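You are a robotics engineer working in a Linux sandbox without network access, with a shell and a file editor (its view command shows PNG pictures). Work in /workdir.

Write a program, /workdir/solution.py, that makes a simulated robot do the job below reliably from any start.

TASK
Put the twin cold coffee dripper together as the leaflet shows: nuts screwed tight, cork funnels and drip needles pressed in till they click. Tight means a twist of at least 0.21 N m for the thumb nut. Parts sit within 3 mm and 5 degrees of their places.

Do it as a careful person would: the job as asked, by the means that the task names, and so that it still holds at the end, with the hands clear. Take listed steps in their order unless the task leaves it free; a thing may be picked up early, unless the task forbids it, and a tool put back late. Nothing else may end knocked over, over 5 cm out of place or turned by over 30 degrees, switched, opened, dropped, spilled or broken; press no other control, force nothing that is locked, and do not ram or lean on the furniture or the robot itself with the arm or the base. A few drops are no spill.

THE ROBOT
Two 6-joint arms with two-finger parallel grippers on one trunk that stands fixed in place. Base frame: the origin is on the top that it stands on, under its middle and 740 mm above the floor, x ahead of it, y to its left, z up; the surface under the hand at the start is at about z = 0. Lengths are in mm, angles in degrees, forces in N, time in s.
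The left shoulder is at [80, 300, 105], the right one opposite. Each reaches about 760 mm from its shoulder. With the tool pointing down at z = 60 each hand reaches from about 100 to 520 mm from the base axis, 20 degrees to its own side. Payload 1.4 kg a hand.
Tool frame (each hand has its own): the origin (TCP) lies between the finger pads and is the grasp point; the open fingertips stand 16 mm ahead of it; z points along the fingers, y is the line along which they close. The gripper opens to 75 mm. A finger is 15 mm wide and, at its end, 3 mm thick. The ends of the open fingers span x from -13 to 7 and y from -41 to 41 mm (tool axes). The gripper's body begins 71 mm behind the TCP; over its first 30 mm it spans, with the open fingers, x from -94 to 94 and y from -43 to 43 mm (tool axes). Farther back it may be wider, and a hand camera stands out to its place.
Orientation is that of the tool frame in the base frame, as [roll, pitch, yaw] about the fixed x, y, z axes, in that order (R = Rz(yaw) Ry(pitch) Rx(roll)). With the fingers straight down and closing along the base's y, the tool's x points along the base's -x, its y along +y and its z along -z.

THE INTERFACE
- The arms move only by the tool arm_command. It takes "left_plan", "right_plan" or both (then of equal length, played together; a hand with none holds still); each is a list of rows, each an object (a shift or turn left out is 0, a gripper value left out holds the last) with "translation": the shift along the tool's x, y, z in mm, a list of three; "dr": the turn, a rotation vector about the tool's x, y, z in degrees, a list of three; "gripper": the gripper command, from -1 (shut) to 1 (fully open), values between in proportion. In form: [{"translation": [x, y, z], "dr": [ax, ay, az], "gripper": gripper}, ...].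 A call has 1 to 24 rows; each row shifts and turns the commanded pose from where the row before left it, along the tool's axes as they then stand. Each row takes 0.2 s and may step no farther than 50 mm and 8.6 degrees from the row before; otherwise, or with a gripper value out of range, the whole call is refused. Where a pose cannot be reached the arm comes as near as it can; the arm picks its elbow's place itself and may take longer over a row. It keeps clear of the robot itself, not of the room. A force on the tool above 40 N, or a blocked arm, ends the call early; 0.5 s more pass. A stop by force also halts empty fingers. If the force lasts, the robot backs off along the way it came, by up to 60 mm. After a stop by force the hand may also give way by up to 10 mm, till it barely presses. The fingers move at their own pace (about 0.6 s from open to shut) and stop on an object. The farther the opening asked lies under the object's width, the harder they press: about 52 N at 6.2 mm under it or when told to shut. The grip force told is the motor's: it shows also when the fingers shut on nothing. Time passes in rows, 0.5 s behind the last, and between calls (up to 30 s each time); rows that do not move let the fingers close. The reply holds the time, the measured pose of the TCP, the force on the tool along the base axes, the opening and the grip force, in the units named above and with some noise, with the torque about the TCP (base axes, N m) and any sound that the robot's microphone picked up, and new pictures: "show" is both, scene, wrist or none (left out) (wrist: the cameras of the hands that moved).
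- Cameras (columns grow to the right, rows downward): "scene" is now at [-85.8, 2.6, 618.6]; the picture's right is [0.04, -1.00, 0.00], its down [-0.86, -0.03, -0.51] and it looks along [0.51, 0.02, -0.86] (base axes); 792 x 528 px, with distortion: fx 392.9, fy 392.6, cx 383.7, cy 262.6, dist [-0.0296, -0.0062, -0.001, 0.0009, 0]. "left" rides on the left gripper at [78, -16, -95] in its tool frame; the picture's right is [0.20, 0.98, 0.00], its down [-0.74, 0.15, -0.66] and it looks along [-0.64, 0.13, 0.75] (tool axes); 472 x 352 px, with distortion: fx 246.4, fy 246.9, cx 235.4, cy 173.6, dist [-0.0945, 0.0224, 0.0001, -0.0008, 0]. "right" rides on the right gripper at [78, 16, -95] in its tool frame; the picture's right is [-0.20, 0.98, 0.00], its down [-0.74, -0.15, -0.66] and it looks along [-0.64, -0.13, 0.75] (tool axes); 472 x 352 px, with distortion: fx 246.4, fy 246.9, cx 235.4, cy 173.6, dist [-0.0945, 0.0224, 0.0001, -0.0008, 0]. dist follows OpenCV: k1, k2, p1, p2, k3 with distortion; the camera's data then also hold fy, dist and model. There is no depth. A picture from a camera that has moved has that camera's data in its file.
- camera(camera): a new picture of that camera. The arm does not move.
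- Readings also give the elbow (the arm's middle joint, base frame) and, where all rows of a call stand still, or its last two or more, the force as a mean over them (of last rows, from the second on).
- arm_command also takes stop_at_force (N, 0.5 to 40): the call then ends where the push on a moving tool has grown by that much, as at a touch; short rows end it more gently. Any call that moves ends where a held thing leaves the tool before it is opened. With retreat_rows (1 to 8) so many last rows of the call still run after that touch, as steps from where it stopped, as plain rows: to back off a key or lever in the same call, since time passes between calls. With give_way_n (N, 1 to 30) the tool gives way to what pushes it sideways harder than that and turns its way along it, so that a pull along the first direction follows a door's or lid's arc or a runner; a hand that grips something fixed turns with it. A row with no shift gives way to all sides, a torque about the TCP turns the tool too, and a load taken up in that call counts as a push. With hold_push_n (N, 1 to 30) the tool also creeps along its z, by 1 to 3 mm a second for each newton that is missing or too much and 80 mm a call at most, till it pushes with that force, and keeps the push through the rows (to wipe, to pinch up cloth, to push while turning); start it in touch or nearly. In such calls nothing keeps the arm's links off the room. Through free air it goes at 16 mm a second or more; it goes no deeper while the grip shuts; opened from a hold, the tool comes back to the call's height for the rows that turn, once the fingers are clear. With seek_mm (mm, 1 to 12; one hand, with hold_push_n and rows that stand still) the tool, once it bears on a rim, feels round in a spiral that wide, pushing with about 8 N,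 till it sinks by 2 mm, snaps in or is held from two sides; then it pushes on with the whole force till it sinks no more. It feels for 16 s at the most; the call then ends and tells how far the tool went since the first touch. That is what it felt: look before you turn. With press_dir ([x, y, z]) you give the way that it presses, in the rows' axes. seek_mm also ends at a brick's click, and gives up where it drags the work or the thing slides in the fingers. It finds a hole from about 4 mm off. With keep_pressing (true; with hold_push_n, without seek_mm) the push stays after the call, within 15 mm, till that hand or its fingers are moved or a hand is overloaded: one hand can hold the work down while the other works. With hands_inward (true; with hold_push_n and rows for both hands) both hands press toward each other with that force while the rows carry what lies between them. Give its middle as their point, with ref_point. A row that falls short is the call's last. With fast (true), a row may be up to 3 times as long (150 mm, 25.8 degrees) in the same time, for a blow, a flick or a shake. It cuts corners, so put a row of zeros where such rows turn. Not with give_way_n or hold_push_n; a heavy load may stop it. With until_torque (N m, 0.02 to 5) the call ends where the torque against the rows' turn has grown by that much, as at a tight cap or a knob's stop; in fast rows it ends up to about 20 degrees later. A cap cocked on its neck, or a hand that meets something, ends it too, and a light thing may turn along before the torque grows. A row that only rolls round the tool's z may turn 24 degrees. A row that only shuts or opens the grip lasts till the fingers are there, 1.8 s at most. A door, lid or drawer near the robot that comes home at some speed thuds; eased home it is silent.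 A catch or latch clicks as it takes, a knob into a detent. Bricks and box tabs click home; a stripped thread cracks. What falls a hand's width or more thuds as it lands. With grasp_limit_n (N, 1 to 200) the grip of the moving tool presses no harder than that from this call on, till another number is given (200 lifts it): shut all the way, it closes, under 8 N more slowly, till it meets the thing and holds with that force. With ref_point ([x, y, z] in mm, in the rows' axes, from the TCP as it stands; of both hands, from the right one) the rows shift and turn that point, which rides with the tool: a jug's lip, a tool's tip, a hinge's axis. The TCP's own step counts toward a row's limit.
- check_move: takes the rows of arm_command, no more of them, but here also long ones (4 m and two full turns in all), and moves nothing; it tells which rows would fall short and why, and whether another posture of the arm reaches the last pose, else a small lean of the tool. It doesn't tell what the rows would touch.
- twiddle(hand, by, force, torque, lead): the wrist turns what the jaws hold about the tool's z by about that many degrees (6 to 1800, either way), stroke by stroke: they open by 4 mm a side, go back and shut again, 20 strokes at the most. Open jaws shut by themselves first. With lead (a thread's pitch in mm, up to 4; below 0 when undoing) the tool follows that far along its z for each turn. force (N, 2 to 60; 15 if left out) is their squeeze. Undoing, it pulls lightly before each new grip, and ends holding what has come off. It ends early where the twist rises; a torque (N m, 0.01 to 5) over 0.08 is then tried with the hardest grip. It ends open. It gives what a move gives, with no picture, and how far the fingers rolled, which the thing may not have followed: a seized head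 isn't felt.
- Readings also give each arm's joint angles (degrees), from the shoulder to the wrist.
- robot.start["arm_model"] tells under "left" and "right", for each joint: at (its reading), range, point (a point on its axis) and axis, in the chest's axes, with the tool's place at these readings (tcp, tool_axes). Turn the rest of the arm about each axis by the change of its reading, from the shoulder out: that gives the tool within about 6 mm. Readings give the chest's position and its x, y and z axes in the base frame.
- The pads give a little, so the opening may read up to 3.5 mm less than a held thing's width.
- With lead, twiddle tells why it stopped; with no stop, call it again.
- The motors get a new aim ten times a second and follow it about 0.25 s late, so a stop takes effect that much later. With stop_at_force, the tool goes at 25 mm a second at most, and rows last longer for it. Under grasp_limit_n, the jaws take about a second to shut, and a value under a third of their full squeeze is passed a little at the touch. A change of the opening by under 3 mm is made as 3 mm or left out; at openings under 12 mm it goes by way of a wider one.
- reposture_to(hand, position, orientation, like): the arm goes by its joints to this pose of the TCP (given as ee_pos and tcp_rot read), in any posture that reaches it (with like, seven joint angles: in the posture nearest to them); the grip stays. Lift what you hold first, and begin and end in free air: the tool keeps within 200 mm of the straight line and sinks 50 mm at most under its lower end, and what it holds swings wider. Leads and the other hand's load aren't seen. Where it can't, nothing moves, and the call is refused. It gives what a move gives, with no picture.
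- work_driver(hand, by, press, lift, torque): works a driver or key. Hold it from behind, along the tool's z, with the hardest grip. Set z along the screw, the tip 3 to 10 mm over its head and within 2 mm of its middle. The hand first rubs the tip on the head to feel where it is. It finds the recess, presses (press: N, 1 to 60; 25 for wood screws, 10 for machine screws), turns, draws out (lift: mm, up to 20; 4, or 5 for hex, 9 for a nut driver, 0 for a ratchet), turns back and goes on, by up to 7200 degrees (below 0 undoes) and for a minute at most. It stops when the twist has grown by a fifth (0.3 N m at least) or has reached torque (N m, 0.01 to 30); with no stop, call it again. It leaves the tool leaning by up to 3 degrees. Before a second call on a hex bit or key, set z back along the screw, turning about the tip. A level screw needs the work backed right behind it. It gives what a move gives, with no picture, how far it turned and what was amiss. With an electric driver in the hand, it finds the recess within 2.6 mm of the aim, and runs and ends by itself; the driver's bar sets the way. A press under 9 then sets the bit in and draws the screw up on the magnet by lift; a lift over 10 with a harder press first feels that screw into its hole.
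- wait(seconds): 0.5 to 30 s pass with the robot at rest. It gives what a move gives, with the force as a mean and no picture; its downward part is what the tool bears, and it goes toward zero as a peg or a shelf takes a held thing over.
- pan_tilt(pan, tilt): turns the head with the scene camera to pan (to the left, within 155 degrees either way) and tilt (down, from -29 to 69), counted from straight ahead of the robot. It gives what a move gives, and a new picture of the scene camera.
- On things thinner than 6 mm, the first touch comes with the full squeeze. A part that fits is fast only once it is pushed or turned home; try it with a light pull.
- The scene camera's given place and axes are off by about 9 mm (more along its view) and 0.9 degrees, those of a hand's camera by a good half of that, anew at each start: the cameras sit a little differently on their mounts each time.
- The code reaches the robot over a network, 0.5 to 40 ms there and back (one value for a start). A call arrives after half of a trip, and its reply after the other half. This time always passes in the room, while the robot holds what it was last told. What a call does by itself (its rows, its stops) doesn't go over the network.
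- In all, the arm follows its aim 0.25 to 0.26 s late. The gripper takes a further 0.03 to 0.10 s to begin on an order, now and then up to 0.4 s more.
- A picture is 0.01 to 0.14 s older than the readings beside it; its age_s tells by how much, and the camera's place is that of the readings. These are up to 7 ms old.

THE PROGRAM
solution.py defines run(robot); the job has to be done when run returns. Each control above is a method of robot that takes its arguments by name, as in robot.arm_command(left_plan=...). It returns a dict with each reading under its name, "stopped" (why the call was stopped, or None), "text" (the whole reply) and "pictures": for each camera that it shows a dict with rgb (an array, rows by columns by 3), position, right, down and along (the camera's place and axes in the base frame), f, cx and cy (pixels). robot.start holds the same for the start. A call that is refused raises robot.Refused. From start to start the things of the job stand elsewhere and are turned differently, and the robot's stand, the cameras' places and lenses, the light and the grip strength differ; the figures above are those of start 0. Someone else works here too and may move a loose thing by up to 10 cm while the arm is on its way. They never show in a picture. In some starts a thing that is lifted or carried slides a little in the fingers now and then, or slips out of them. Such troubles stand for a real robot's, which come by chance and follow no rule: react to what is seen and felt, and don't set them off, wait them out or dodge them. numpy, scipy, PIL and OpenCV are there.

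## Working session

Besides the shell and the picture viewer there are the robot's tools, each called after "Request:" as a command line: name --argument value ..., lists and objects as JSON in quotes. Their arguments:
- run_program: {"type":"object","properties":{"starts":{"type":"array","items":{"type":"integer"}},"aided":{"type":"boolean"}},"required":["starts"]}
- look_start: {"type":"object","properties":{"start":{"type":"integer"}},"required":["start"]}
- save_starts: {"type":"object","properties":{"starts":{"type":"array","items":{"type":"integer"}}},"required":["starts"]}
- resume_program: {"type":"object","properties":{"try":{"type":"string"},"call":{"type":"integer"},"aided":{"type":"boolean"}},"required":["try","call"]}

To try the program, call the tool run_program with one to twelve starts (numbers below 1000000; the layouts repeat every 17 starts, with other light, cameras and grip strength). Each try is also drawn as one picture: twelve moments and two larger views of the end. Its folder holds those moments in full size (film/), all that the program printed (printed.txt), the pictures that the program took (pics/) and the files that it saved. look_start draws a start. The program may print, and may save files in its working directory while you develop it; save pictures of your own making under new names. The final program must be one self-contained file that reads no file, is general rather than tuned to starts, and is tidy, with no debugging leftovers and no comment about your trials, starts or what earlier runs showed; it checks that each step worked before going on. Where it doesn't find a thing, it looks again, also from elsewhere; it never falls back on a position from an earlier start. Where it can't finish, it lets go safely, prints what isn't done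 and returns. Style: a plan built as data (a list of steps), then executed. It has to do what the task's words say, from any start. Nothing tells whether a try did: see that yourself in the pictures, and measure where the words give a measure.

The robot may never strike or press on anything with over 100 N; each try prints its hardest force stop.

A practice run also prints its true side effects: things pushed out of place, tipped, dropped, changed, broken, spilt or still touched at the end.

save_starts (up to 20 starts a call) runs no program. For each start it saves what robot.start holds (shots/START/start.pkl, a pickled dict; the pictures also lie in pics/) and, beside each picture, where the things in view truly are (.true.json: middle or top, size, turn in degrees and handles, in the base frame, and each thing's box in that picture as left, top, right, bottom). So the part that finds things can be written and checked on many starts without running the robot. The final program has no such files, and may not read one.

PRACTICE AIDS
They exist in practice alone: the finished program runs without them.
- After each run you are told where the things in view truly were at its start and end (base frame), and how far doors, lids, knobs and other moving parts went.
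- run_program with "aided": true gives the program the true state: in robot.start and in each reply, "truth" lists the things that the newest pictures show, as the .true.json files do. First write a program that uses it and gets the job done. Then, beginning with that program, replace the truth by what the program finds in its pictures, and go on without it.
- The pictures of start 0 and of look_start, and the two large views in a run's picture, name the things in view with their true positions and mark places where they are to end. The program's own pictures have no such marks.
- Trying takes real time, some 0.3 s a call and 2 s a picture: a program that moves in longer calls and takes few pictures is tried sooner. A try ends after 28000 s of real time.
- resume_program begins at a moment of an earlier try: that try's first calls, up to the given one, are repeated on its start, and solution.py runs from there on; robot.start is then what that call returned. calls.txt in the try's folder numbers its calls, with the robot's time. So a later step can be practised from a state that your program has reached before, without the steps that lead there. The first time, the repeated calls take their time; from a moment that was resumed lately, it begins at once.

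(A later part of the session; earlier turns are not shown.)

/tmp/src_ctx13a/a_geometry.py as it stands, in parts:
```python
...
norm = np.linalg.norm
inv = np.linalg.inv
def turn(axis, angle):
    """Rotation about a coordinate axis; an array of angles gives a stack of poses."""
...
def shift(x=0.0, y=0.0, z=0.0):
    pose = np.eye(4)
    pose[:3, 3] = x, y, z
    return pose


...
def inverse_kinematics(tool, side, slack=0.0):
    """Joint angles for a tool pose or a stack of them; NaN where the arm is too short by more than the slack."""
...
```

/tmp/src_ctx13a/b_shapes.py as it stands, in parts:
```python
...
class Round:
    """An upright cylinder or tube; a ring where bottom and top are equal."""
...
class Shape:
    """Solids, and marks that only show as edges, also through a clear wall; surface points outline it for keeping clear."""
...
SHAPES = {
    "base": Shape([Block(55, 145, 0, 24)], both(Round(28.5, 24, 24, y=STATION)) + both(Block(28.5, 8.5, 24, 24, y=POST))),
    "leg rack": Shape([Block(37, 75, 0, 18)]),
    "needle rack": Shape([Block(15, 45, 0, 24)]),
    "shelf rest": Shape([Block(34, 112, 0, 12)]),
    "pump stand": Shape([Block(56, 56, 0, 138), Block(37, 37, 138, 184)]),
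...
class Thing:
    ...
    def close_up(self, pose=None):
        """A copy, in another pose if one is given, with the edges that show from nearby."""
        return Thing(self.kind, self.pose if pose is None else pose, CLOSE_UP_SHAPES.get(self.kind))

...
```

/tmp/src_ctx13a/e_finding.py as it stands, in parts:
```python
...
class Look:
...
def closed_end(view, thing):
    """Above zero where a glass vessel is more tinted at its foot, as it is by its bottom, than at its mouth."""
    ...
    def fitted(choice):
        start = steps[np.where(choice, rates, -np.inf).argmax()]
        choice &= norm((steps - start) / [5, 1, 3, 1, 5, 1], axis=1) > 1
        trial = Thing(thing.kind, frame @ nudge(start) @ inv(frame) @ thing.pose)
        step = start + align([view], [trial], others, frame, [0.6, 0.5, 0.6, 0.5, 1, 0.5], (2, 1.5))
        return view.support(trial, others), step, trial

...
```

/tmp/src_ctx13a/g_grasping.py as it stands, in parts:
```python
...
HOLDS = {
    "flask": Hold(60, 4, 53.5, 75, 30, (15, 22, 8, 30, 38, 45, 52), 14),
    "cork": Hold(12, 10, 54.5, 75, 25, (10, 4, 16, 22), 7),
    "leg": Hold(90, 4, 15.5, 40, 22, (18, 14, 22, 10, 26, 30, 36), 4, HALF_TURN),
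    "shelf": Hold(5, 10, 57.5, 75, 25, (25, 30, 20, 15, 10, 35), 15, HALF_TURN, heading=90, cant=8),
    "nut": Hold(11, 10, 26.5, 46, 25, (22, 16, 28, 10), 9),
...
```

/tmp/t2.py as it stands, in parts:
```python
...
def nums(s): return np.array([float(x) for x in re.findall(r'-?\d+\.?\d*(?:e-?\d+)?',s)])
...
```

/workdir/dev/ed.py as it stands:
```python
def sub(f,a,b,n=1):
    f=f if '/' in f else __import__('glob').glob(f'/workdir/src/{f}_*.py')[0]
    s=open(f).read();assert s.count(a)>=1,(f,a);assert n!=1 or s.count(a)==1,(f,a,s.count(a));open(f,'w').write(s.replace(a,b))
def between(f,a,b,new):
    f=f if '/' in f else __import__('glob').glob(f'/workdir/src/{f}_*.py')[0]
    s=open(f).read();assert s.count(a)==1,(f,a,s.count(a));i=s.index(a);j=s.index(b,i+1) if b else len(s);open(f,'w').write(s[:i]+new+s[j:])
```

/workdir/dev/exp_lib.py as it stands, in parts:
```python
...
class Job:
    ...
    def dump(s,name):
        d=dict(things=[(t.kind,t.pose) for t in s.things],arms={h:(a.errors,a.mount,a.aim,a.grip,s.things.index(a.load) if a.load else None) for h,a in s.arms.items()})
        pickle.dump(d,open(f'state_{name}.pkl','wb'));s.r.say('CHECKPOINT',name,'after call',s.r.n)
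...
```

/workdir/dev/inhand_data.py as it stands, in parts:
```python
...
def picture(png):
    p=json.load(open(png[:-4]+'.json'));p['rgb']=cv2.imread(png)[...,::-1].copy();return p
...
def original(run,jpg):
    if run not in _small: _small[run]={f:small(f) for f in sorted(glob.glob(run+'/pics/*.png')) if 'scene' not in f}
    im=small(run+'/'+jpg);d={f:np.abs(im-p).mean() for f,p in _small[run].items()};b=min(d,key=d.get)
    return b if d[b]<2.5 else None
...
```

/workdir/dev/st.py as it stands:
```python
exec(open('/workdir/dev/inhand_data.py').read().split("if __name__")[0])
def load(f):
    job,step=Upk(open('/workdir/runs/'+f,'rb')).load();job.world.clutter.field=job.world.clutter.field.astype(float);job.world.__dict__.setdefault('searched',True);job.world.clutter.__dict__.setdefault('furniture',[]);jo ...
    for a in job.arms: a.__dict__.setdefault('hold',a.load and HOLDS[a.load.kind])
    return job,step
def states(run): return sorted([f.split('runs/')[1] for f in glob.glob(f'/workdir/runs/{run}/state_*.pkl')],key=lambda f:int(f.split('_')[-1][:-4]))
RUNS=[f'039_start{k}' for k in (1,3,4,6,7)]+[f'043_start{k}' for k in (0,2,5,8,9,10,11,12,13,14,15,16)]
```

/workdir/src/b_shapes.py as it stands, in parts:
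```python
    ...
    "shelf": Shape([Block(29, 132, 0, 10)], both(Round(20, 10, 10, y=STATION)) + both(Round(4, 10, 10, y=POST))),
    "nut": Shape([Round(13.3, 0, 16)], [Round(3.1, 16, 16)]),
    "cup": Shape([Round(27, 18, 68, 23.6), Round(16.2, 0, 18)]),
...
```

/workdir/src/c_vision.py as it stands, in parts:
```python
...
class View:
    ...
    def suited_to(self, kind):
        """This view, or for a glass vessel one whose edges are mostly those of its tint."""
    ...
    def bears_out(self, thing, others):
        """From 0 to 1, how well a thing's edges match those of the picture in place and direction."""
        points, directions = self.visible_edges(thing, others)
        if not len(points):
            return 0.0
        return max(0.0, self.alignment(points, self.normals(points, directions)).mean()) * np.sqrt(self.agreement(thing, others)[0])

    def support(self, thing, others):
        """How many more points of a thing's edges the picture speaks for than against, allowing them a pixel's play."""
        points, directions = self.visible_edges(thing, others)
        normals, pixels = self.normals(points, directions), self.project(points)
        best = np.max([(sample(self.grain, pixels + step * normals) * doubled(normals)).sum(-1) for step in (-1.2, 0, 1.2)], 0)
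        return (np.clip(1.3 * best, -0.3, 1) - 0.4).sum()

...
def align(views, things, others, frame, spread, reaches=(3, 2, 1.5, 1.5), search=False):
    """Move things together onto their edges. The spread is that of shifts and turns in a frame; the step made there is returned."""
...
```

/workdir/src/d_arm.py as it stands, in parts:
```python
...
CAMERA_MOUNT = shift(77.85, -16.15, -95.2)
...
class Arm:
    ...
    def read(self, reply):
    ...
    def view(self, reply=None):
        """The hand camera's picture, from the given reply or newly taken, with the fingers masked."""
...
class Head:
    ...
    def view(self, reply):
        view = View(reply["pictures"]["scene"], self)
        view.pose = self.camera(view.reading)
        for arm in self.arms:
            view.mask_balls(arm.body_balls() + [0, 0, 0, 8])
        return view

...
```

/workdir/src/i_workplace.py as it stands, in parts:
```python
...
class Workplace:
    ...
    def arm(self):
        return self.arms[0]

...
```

```bash
cd /workdir; sed -n 125,268p src/c_vision.py
```

```text
        return across - 0.5 * along

    def visible_edges(self, thing, others, pixel_spacing=3.0):
        spacing = np.clip(pixel_spacing * norm(thing.foot - self.eye) / self.focal[0], 1.0, 12.0)
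        points, directions = thing.edges(self.eye, spacing)
        keep = self.unhidden(points, [other for other in others if other is not thing])
        return points[keep], directions[keep]

    def nearest_edges(self, points, normals, reach):
        """Offsets in pixels from the points to the nearest strong edges, and their strengths."""
        steps = np.arange(-reach - 0.5, reach + 0.6, 0.5)
        profile = self.contrast(self.project(points), normals, steps)
        peaks = (profile[:, 1:-1] >= profile[:, :-2]) & (profile[:, 1:-1] > profile[:, 2:])
        merit = peaks * np.minimum(profile[:, 1:-1], 12) * np.exp(-((steps[1:-1] / reach) ** 2))
        best, rows = merit.argmax(1) + 1, np.arange(len(points))
        before, top, after = (profile[rows, best + k] for k in (-1, 0, 1))
        offsets = steps[best] + 0.25 * (before - after) / np.minimum(before - 2 * top + after, -1e-6)
        return np.clip(offsets, -reach, reach), np.where(merit.max(1) > 0, top, 0)

    def evidence(self, points, directions, reach):
        """Normal equations for a small motion of the points in the camera's frame."""
        if not len(points):
            return np.zeros((6, 6)), np.zeros(6)
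        normals = self.normals(points, directions)
        offsets, strengths = self.nearest_edges(points, normals, reach)
        local = apply(inv(self.pose), points)
        pixels = self.to_pixels(local)
        slope = np.stack([((self.to_pixels(local + 0.01 * axis) - pixels) * normals).sum(1) / 0.01 for axis in np.eye(3)], 1)
        jacobian = np.c_[slope, np.radians(np.cross(local, slope))]
        weights = np.clip(strengths - FAINT_EDGE, 0, 3) / 3 / (1 + (offsets / max(0.4, reach / 3)) ** 2)
        return jacobian.T @ (jacobian * weights[:, None]), jacobian.T @ (weights * offsets)

    def agreement(self, thing, others, reach=1.0):
        """Share of the thing's visible edges that the picture bears out, and how many there are."""
        points, directions = self.visible_edges(thing, others)
        if not len(points):
            return 0.0, 0
        offsets, strengths = self.nearest_edges(points, self.normals(points, directions), reach + 1)
        return float(np.mean((np.abs(offsets) < reach) & (strengths > 2 * FAINT_EDGE))), len(points)

    def alignment(self, points, normals, grain=None):
        """From -1 to 1, how well the picture's edges run across the normals at each of a stack of point sets."""
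        pixels, shown = self.spots(points)
        return shown * (sample(self.grain if grain is None else grain, pixels) * doubled(normals)).sum(-1)

    def bears_out(self, thing, others):
        """From 0 to 1, how well a thing's edges match those of the picture in place and direction."""
        points, directions = self.visible_edges(thing, others)
        if not len(points):
            return 0.0
        return max(0.0, self.alignment(points, self.normals(points, directions)).mean()) * np.sqrt(self.agreement(thing, others)[0])

    def support(self, thing, others):
        """How many more points of a thing's edges the picture speaks for than against, allowing them a pixel's play."""
        points, directions = self.visible_edges(thing, others)
        normals, pixels = self.normals(points, directions), self.project(points)
        best = np.max([(sample(self.grain, pixels + step * normals) * doubled(normals)).sum(-1) for step in (-1.2, 0, 1.2)], 0)
        return (np.clip(1.3 * best, -0.3, 1) - 0.4).sum()

    def rate(self, points, directions, frame, steps, blur):
        """How well edge points lie on the blurred edges of the picture after each of some steps for nudge() in a frame."""
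        grain = cv2.GaussianBlur(self.grain * ((self.masked == 0) | (blur < 1.2))[..., None], (0, 0), blur)
        normals, local, rates = self.normals(points, directions), apply(inv(frame), points), []
        for some in np.array_split(steps, len(steps) // 200 + 1):
            turns = frame[:3, :3] @ Rotation.from_rotvec(some[:, 3:], degrees=True).as_matrix()
            moved = local @ turns.transpose(0, 2, 1) + apply(frame, some[:, :3])[:, None]
            rates.append(self.alignment(moved, normals, grain).sum(1))
        return np.concatenate(rates)


FAINT_EDGE = 0.7


def doubled(normals):
    return np.c_[normals[:, 0] ** 2 - normals[:, 1] ** 2, 2 * normals[:, 0] * normals[:, 1]]


def on_table(points):
    """Which points are over the part of the table that the arms can reach."""
    with np.errstate(invalid="ignore"):
        return (points[..., 0] > -70) & (points[..., 0] < 780) & (np.abs(points[..., 1]) < 820)


def sample(image, pixels):
    flat = np.ascontiguousarray(pixels, np.float32).reshape(-1, 2)
    padded = np.resize(flat, (len(flat) // 1024 + 1, 1024, 2))
    values = cv2.remap(image, padded, None, cv2.INTER_LINEAR, borderMode=cv2.BORDER_REPLICATE)
    return values.reshape(padded.shape[0] * 1024, -1)[:len(flat)].reshape(pixels.shape[:-1] + image.shape[2:])


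def adjust(pairs, others, assign, spread, reaches, start=None):
    """Fit parameters so that things lie on their edges in the pictures.

    pairs lists (view, thing); assign(values) sets the poses of both from the parameters,
    whose prior is zero with the given spread. Returns their values.
    """
    spread = np.asarray(spread, float)
    values = np.zeros(len(spread)) if start is None else np.array(start, float)

    def relative(trial):
        assign(trial)
        return inv([view.pose for view, thing in pairs]) @ [thing.pose for view, thing in pairs]

    for reach in reaches:
        back = inv(relative(values))
        motions = np.array([relative(values + 1e-3 * unit) @ back for unit in np.eye(len(values))])
        spin = np.degrees(motions[..., [2, 0, 1], [1, 2, 0]] - motions[..., [1, 2, 0], [2, 0, 1]]) / 2
        slopes = np.concatenate([motions[..., :3, 3], spin], -1) / 1e-3
        assign(values)
        matrix, vector = np.diag(spread ** -2), -values * spread ** -2
        for k, (view, thing) in enumerate(pairs):
            information, pull = view.evidence(*view.visible_edges(thing, others), reach)
            matrix += slopes[:, k] @ information @ slopes[:, k].T
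            vector += slopes[:, k] @ pull
        values = values + np.linalg.solve(matrix, vector)
    assign(values)
    return values


def best_step(views, things, others, frame, spread):
    """Search, from blurred to sharp, for the nudge() in a frame that puts the things' edges on those of the pictures."""
    edges = [np.vstack([np.hstack(view.visible_edges(thing, others, 5)) for thing in things]) for view in views]
    edges = [lines[::len(lines) // 350 + 1] for lines in edges]
    random, count = np.random.default_rng(0), min(2500, 12 ** np.count_nonzero(spread))
    steps = random.normal(size=(count, 6)) * spread
    for blur in (5, 4, 3, 2, 1.5, 1):
        rates = sum(view.rate(lines[:, :3], lines[:, 3:], frame, steps, blur) for view, lines in zip(views, edges))
        best = steps[np.argsort(-rates)[:10 + count // 100]]
        scatter = random.normal(size=(count // 4 + 30, len(best))) @ (best - best.mean(0)) * 0.6 / np.sqrt(len(best))
        jitter = random.normal(size=scatter.shape) * spread * 0.02 * blur
        steps = np.vstack([best, best[random.integers(len(best), size=len(scatter))] + scatter + jitter])
    return best[0] * (rates.max() > 0)


def align(views, things, others, frame, spread, reaches=(3, 2, 1.5, 1.5), search=False):
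    """Move things together onto their edges. The spread is that of shifts and turns in a frame; the step made there is returned."""
    poses, spread = [thing.pose for thing in things], np.asarray(spread, float)

    def assign(step):
        for thing, pose in zip(things, poses):
            thing.pose = frame @ nudge(step) @ inv(frame) @ pose

    start = best_step(views, things, others, frame, spread) if search else None
    return adjust([(view, thing) for view in views for thing in things], others, assign, np.maximum(spread, 1e-3), reaches, start)
```

```bash
cd /workdir; export OMP_NUM_THREADS=1 OPENBLAS_NUM_THREADS=1; cat >> dev/st.py <<'E'
def view_of(run,jpg,job,opening=46.):
    png=original('/workdir/runs/'+run,jpg);p=picture(png);arm=next(a for a in job.arms if a.name in png)
    told=shift(*p['position']);told[:3,:3]=Rotation.from_matrix(np.c_[p['right'],p['down'],p['along']]).as_matrix()
    nominal=np.diag([1.0,arm.side,1.0,1.0])@CAMERA_MOUNT@np.diag([arm.side,1.0,1.0,1.0])
    arm.joints=inverse_kinematics(told@inv(nominal),arm.side,np.inf);arm.opening=opening
    return arm.view({'pictures':{arm.name:p}})
E
cat > /tmp/nut.py <<'E'
exec(open('/workdir/dev/st.py').read())
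job,step=load('054_start51/state_290.pkl')
for jpgs,foot in ((('v090_approach.jpg','v091_look.jpg'),(376,-315)),(('v096_approach.jpg','v097_look.jpg'),(401,-341))):
    views=[view_of('054_start51',j,job) for j in jpgs];res=[]
    for r in (9,9.5,10,10.5):
      for h in (4,5,6,7):
        sh=Shape([Round(13.3,h,16),Round(r,0,h)],[Round(3.1,16,16),Round(3.1,0,0)])
        t=Thing('nut',shift(*foot,16)@turn(X,180),sh)
        align(views,[t],[],shift(*t.middle),[3,3,2,0,0,0],(4,3,2,1.5),search=True)
        res.append((round(sum(v.support(t,[]) for v in views),1),round(np.mean([v.bears_out(t,[]) for v in views]),2),r,h,t.foot.round(1)))
    for x in sorted(res,key=lambda x:-x[0])[:5]: print(x)
    for sh in (SHAPES['nut'],Shape([Round(13.3,6,16),Round(10,0,6)],[Round(3.1,16,16),Round(3.1,0,0)])):
        t=Thing('nut',shift(*foot,0),sh);align(views,[t],[],shift(*t.middle),[3,3,2,0,0,0],(4,3,2,1.5),search=True)
        print('upright',sum(v.support(t,[]) for v in views),[v.bears_out(t,[]) for v in views],t.foot)
E
python3 /tmp/nut.py; grep -n "take nut" -A12 runs/054_start5[026]/log.txt | grep "pic\|take\|pinp" | cut -c1-130
```

```text
(np.float64(130.1), np.float64(0.55), 9, 4, array([ 378.7, -315.2,   16.9]))
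(np.float64(129.3), np.float64(0.53), 9.5, 4, array([ 379.3, -315. ,   16.3]))
(np.float64(129.2), np.float64(0.49), 10, 4, array([ 379.9, -314.7,   15.5]))
(np.float64(127.7), np.float64(0.46), 10.5, 4, array([ 380.6, -314.7,   14.8]))
(np.float64(127.1), np.float64(0.54), 9, 5, array([ 379.2, -315. ,   16.7]))
upright 66.78472667898583 [np.float64(0.2964497496632302), np.float64(0.37044356227296726)] [ 379.3  -315.09   -3.78]
upright 84.38192083410368 [np.float64(0.4490802845047031), np.float64(0.5441352402194422)] [ 376.76 -315.97   -1.88]
(np.float64(133.6), np.float64(0.69), 9, 4, array([ 403.7, -342.6,   16.4]))
(np.float64(133.1), np.float64(0.6), 10, 4, array([ 405.1, -343.2,   14.7]))
(np.float64(132.7), np.float64(0.67), 9.5, 4, array([ 404.6, -343. ,   15.4]))
(np.float64(131.3), np.float64(0.56), 10, 5, array([ 404.5, -343. ,   15.8]))
(np.float64(129.5), np.float64(0.71), 9, 5, array([ 404.2, -342.7,   16.1]))
upright 77.67930866707698 [np.float64(0.5293515252095943), np.float64(0.48135947438571147)] [ 403.18 -342.45   -3.4 ]
upright 89.72658310846239 [np.float64(0.6540220409404882), np.float64(0.5955875457315979)] [ 401.82 -341.84   -2.43]
runs/054_start50/log.txt:488:take nut [425.83 547.7    0.  ] left 51.31 22.0 -0.0 to [385.95 379.56 142.  ] 0.0
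runs/054_start50/log.txt-495-   pic v065_approach.jpg
runs/054_start50/log.txt-498-pinpoint [ 2.25  0.51 -1.94]
runs/054_start50/log.txt-499-   pic v066_look.jpg
runs/054_start50/log.txt:613:take nut [161.08 265.18   0.  ] left 35.28 20.0 20.0 to [260. 560.   0.] 0.0
runs/054_start50/log.txt-617-   pic v074_approach.jpg
runs/054_start50/log.txt-620-pinpoint [ 0.31  0.21 -1.39]
runs/054_start50/log.txt-621-   pic v075_look.jpg
runs/054_start50/log.txt:654:take nut [260.21 560.7    0.  ] left 54.96 22.0 59.15 to [382.53 149.59 142.  ] 0.0
runs/054_start50/log.txt-659-   pic v079_approach.jpg
runs/054_start50/log.txt-662-pinpoint [ 0.48  0.76 -0.62]
runs/054_start50/log.txt-663-   pic v080_look.jpg
runs/054_start52/log.txt:544:take nut [188.01 256.84  -0.  ] left 50.1 16.0 30.0 to [365.62 185.67 142.  ] 0.0
runs/054_start52/log.txt-549-   pic v070_approach.jpg
runs/054_start52/log.txt-552-pinpoint [-0.14  0.2  -0.05]
runs/054_start52/log.txt-553-   pic v071_look.jpg
runs/054_start52/log.txt:676:take nut [195.54 305.03   0.  ] left 45.85 22.0 40.0 to [365.82 -44.33 142.  ] 0.0
runs/054_start52/log.txt-681-   pic v079_approach.jpg
runs/054_start52/log.txt-684-pinpoint [-0.77 -0.34  0.49]
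runs/054_start52/log.txt-685-   pic v080_look.jpg
runs/054_start56/log.txt:617:take nut [224.77 451.81   0.  ] left 54.31 22.0 60.0 to [368.14 391.49 142.  ] 0.0
runs/054_start56/log.txt-623-   pic v082_approach.jpg
runs/054_start56/log.txt-626-pinpoint [-0.04 -0.34  0.18]
runs/054_start56/log.txt-627-   pic v083_look.jpg
runs/054_start56/log.txt:743:take nut [485.5  490.28   0.  ] left 52.39 22.0 -10.0 to [367.78 161.49 142.  ] 0.0
runs/054_start56/log.txt-748-   pic v091_approach.jpg
runs/054_start56/log.txt-751-pinpoint [-0.    0.22 -0.17]
runs/054_start56/log.txt-752-   pic v092_look.jpg
```

```bash
cd /workdir; export OMP_NUM_THREADS=1 OPENBLAS_NUM_THREADS=1; python3 - <<'E'
exec(open('/workdir/dev/ed.py').read())
sub('b','''    "nut": Shape([Round(13.3, 0, 16)], [Round(3.1, 16, 16)]),''','''    "nut": Shape([Round(13.3, 4, 16), Round(9, 0, 4)], [Round(3.1, 16, 16), Round(3.1, 0, 0)]),''')
E
cat > dev/flip_data.py <<'E'
exec(open('/workdir/dev/st.py').read())
out=[]
for run in sorted(sum([glob.glob(f'/workdir/runs/{p}*') for p in sys.argv[1:]],[])):
    run=run.split('/')[-1];L=open(f'/workdir/runs/{run}/log.txt').read().splitlines();state=None
    for i,l in enumerate(L):
        if l.startswith('STEP'): state=l.split()[-5]
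        if l.startswith('take') and l.split()[1] in('nut','cork','lid','flask','cup','tank'):
            kind=l.split()[1];seg=[]
            for x in L[i+1:i+30]:
                if x.startswith(('take','settle','TROUBLE')): break
                seg.append(x)
            pics=[x.split()[1] for x in seg if x.startswith('   pic')];pp=[x for x in seg if x.startswith('pinpoint')]
            if len(pics)!=2 or not pp: continue
            rv=nums([x for x in seg if x.startswith('review '+kind)][-1]) if any(x.startswith('review '+kind) for x in seg) else None
            if rv is None or abs(rv[2])>3: continue
            tr=[x for x in seg if 'truth' in x];tilt=None
            if tr and norm(nums(tr[0])[-4:-2])<30: tilt=nums(tr[0])[5]
            out.append((run,state,kind,pics,rv[:3]+rv[3:6],tilt))
pickle.dump(out,open('/workdir/dev/flip.pkl','wb'));print(len(out))
E
python3 dev/flip_data.py 052 053 054
cat > dev/flip_eval.py <<'E'
exec(open('/workdir/dev/st.py').read())
import collections
D=pickle.load(open('/workdir/dev/flip.pkl','rb'));R=collections.defaultdict(list)
for run,state,kind,pics,foot,tilt in D:
    if kind not in sys.argv[1:]: continue
    job,_=load(run+'/'+state)
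    try: views=[view_of(run,j,job,HOLDS[kind].opening) for j in pics]
    except Exception as e: continue
    others=[t for t in job.world.things if norm(t.foot[:2]-foot[:2])>15 and not(t.kind==kind and t not in job.world.fitted.values())]
    r=[]
    for pose in (shift(*foot),shift(*foot)@shift(z=SHAPES[kind].height)@turn(X,180)):
        t=Thing(kind,pose).close_up();vs=[v.suited_to(kind) for v in views]
        align(vs,[t],others,shift(*t.middle),[3,3,1.2,0,0,0],(4,3,2,1.5),search=True)
        r.append((sum(v.support(t,others) for v in vs),np.mean([v.bears_out(t,others) for v in vs]),sum(closed_end(v,t) for v in vs) if t.shape.clear else 0))
    R[kind].append((round(r[1][0]-r[0][0]),round(r[0][0]),round(r[0][1],2),round(r[1][1],2),round(r[0][2],2),run,pics[1],tilt))
for k,v in R.items():
    v.sort();print(k,len(v),'median',v[len(v)//2][:5])
    for x in v[-8:]: print('   ',*x)
E
(python3 dev/flip_eval.py nut cork lid > /tmp/f1.txt &  python3 dev/flip_eval.py flask cup tank > /tmp/f2.txt; wait); sed 's/np.float64//g' /tmp/f1.txt /tmp/f2.txt
```

```text
303
cork 77 median (-6, 137, (0.75), (0.34), 0)
    14 143 0.85 0.43 0 052_start35 v027_look.jpg 0.0
    15 136 0.91 0.47 0 052_start36 v041_look.jpg 0.0
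    16 139 0.84 0.29 0 054_start50 v034_look.jpg 0.0
    17 138 0.91 0.48 0 054_start52 v025_look.jpg 0.0
    18 133 0.82 0.38 0 052_start36 v030_look.jpg None
    20 131 0.8 0.42 0 052_start36 v032_look.jpg None
    23 110 0.73 0.41 0 053_start38 v045_look.jpg None
    23 131 0.88 0.47 0 052_start32 v026_look.jpg 0.0
nut 52 median (3, 96, (0.72), (0.31), 0)
    12 90 0.85 0.33 0 052_start28 v110_look.jpg 0.0
    14 84 0.8 0.38 0 054_start56 v083_look.jpg None
    14 89 0.84 0.34 0 052_start28 v100_look.jpg 0.0
    54 79 0.56 0.64 0 054_start51 v137_look.jpg None
    55 79 0.59 0.69 0 054_start51 v097_look.jpg None
    57 77 0.62 0.7 0 054_start51 v125_look.jpg None
    58 73 0.46 0.55 0 054_start51 v091_look.jpg None
    58 77 0.63 0.7 0 054_start51 v130_look.jpg None
lid 34 median (-61, 182, (0.67), (0.26), 0)
    -39 176 0.5 0.32 0 054_start54 v174_look.jpg 0.0
    -34 179 0.63 0.37 0 052_start32 v197_look.jpg 0.0
    -31 181 0.76 0.26 0 054_start56 v189_look.jpg 0.0
    -22 165 0.52 0.26 0 054_start56 v179_look.jpg 0.0
    -11 153 0.8 0.42 0 054_start50 v173_look.jpg 0.0
    -10 183 0.66 0.35 0 052_start34 v181_look.jpg 0.0
    32 79 0.24 0.23 0 054_start52 v163_look.jpg 0.0
    32 89 0.27 0.29 0 052_start35 v182_look.jpg 0.0
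flask 72 median (-9, 87, (0.26), (0.2), (0.52))
    2 94 0.28 0.24 0.6 053_start37 v021_look.jpg 0.0
    3 89 0.3 0.23 0.14 053_start38 v012_look.jpg 0.0
    6 72 0.22 0.24 0.08 054_start51 v017_look.jpg 0.0
    7 81 0.28 0.2 0.41 053_start39 v009_look.jpg 0.0
    7 112 0.39 0.32 0.22 054_start53 v009_look.jpg 0.0
    12 110 0.31 0.26 0.44 052_start28 v009_look.jpg 0.0
    73 34 0.14 0.27 -0.5 053_start43 v050_look.jpg 180.0
    84 39 0.2 0.32 -0.53 053_start43 v043_look.jpg None
cup 34 median (-131, 210, (0.64), (0.18), 0)
    -112 212 0.58 0.18 0 052_start29 v104_look.jpg 0.0
    -110 195 0.59 0.21 0 052_start27 v095_look.jpg 0.0
    -109 198 0.6 0.24 0 054_start47 v092_look.jpg 0.0
    -104 193 0.47 0.22 0 054_start54 v090_look.jpg 0.0
    -100 163 0.62 0.18 0 052_start33 v102_look.jpg 0.0
    -98 169 0.52 0.18 0 054_start52 v089_look.jpg 0.0
    -86 175 0.57 0.2 0 054_start47 v100_look.jpg 0.0
    -81 156 0.58 0.2 0 052_start32 v092_look.jpg 0.0
tank 34 median (-29, 135, (0.46), (0.24), (-0.33))
    -7 174 0.77 0.39 -0.84 052_start32 v133_look.jpg 0.0
    2 123 0.55 0.32 -0.46 054_start50 v131_look.jpg 0.0
    3 177 0.59 0.36 -0.67 052_start33 v126_look.jpg 0.0
    5 157 0.64 0.33 -0.12 052_start33 v136_look.jpg 0.0
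    13 155 0.57 0.28 0.08 052_start35 v140_look.jpg 0.0
    20 145 0.68 0.4 0.0 052_start31 v132_look.jpg 0.0
    34 154 0.53 0.29 -0.5 054_start50 v121_look.jpg 0.0
    44 172 0.73 0.36 -0.04 052_start28 v172_look.jpg 0.0
```

```bash
cd /workdir; grep -n "free \|examined\|truth flask" runs/053_start39/log.txt | head -12 | cut -c1-160; grep -n "free \|examined\|^take\|NOTE" runs/053_start43/log.txt | head -24 | cut -c1-160; cat dev/sim_fall.py
```

```text
99:   truth flask [131.0, 473.0, 36.0] [0.0, 72.0] tilt 0 yaw -120.0 | believed-true [-2.87  3.15] 0.1 tilt 0.0
108:   truth flask [130.0, 451.0, 139.0] [102.0, 176.0] tilt 1 yaw -121.0 | believed-true [-1.49  2.34] 1.5 tilt 1.2
129:free 0 [283.24 510.28  25.94] 90.0 53.37 -1.24
130:free 0 [283.15 510.15  25.77] 90.25 55.41 -1.34
131:free 0 [283.27 510.25  25.58] 89.89 54.76 -1.25
132:free 180 [285.45 513.57  26.64] 90.0 48.39 -0.01
133:free 180 [285.42 513.55  26.64] 90.88 48.15 0.0
134:free 180 [285.43 513.56  26.62] 90.91 47.89 0.0
135:examined flask [283.49 513.29  27.  ] [285.78 514.07  26.64] 90.0 0.22
136:   truth flask [286.0, 509.0, 27.0] [-4.0, 59.0] tilt 90 yaw 145.0 | believed-true [-0.22  5.07] 30.6 tilt 90.0
155:   truth flask [286.0, 509.0, 27.0] [-4.0, 59.0] tilt 90 yaw 145.0 | believed-true [-3.73  4.34] 30.5 tilt 90.0
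164:   truth flask [236.0, 438.0, 135.0] [102.0, 167.0] tilt 91 yaw 139.0 | believed-true [-2.38  4.6 ] 31.9 tilt 89.0
104:take flask [483.12 500.7   -0.  ] left 56.93 15.0 0.0 to [367.69 320.95  19.  ] 0.0
133:NOTE dropped flask [366.42 344.66 118.67] None
149:free 0 [471.3  503.62  26.64] 90.0 55.16 -0.79
150:free 0 [471.4 503.7  26.6] 90.82 53.96 -0.76
151:free 0 [471.25 503.75  26.77] 90.82 54.17 -0.76
152:free 180 [472.79 506.58  26.13] 90.0 39.93 -0.51
153:free 180 [472.99 506.66  25.99] 88.78 36.84 -0.54
154:free 180 [473.01 506.57  26.01] 88.69 37.09 -0.48
155:examined flask [472.8  507.43  27.  ] [471.05 503.08  26.64] 90.0 0.2
159:take flask [455.64 470.54  26.64] left 7.44 100.0 64.67 to [104. -60.  27.] 90.0
201:take flask [104.07 -60.37  27.  ] left 44.64 55.0 -0.0 to [460. 520.   0.] 0.0
217:free 0 [140.24 -92.2   28.74] 90.0 32.98 -0.24
218:free 0 [140.25 -92.11  29.19] 89.48 32.62 -0.29
219:free 0 [140.3  -92.17  29.29] 89.51 33.21 -0.28
220:free 180 [135.93 -92.75  28.12] 90.0 37.02 -0.45
221:free 180 [136.14 -92.48  27.84] 88.61 27.31 -0.39
222:free 180 [136.13 -92.52  28.04] 88.82 34.24 -0.39
223:examined flask [139.99 -95.66  27.  ] [140.84 -92.21  28.74] 90.0 0.16
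230:take flask [176.83 -92.47  28.74] right 19.28 60.0 179.58 to [380. -40.   0.] 0.0
237:take flask [171.31 -86.54  28.74] right 20.45 60.0 -178.54 to [380. -40.   0.] 0.0
253:take flask [173.18 -86.83  28.74] right 19.09 65.0 -178.85 to [380. -40.   0.] 0.0
299:take flask [309.76  47.76  -0.  ] left 55.55 15.0 -40.0 to [367.69 320.95  19.  ] 0.0
347:take flask [382.45 -39.83   0.  ] left 53.39 15.0 -0.04 to [367.63 220.95  19.  ] 0.0
403:take flask [319.42  59.88  -0.  ] left 58.62 15.0 -40.04 to [367.63 220.95  19.  ] 0.0
exec(open('/workdir/dev/st.py').read())
import re
def cases(kind,n,seed=0):
    rng=np.random.default_rng(seed);runs=[f'052_start{k}' for k in (27,28,29,31,32,33,34,35)]+['047_start18','047_start21','047_start22','047_start25']
    out=0
    while out<n:
        run=runs[rng.integers(len(runs))];L=[l for l in open(f'/workdir/runs/{run}/log.txt') if l.startswith('STEP fit') and f' {kind} ' in l]
        if not L: continue
        job,step=load(run+'/'+re.search(r'state_\d+.pkl',L[rng.integers(len(L))])[0]);w=job.world
        for a in job.arms: a.shunned=[]
        loose=[t for t in w.of_kind(kind) if t not in w.fitted.values()]
        if job.arm.load or not loose or step.key in w.fitted: continue
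        th=min(loose,key=lambda t:norm(t.foot-job.seat_pose(step)[:3,3]));w.things.remove(th)
        p=th.foot+(job.seat_pose(step)[:3,3]-th.foot)*max(0,rng.uniform(-1,1))+rng.normal(0,35,3);p[2]=0
        yaw=rng.uniform(0,360);new=Thing(kind,shift(*p)@resting(kind,FALLEN_TILTS[kind][0],yaw))
        gap=lambda t:min(o.distance(apply(t.pose,t.shape.surface)).min() for o in w.things+ROBOT_BODY+[w.clutter])
        if gap(new)<0.5: continue
        if kind in('flask','tank','nut'):
            d=np.cross(new.pose[:3,2],UP)
            for k in range(int(rng.uniform(0,60))):
                t=Thing(kind,shift(*2*d)@new.pose)
                if gap(t)<0.5: break
                new=t
        if new.foot[0]<40: continue
        w.things.append(new);out+=1
        yield run,job,step,new
def chain(job,step,th):
    hops=[]
    for hop in range(5):
        src,seat=job.sources(step.kind),job.seat_berth(step)
        try: c=job.next_carry(src,seat)
        except Trouble as e: return False,hops
        if c.arm is not job.arm: job.arms.reverse()
        hops.append((c.source.kind,round(c.merit)))
        if c.target is seat: return True,hops
        c.source.close[0].pose=c.target.pose
    return False,hops
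if __name__=='__main__':
  for kind in sys.argv[2:]:
    ok=[];t0=time.time()
    for run,job,step,th in cases(kind,int(sys.argv[1])):
        p=th.middle.round();near=sorted((round(o.distance(apply(th.pose,th.shape.surface)).min()),o.kind) for o in job.world.things+ROBOT_BODY if o is not th)[:2];t1=time.time()
        r,h=chain(job,step,th);ok.append(r)
        if not r: print(' ',run,p,near,h,round(time.time()-t1),flush=True)
    print(kind,np.mean(ok),round(time.time()-t0),flush=True)
```

```bash
cd /workdir; ls; wc -l src/*; cat dev/conf.txt; ls runs | tail -20
```

```text
dev
pics
runs
shots
solution.py
src
start0
   138 src/a_geometry.py
   180 src/b_shapes.py
   268 src/c_vision.py
   409 src/d_arm.py
   194 src/e_finding.py
   283 src/f_survey.py
   151 src/g_grasping.py
   103 src/h_plan.py
   187 src/i_workplace.py
   540 src/j_job.py
    13 src/z_main.py
  2466 total
{'resume':'054_start49/state_39.pkl','steps':1}
053_start38
053_start39
053_start40
053_start41
053_start42
053_start43
053_start44
053_start45
053_start46
054_start47
054_start48
054_start49
054_start50
054_start51
054_start52
054_start53
054_start54
054_start55
054_start56
055_start49
```

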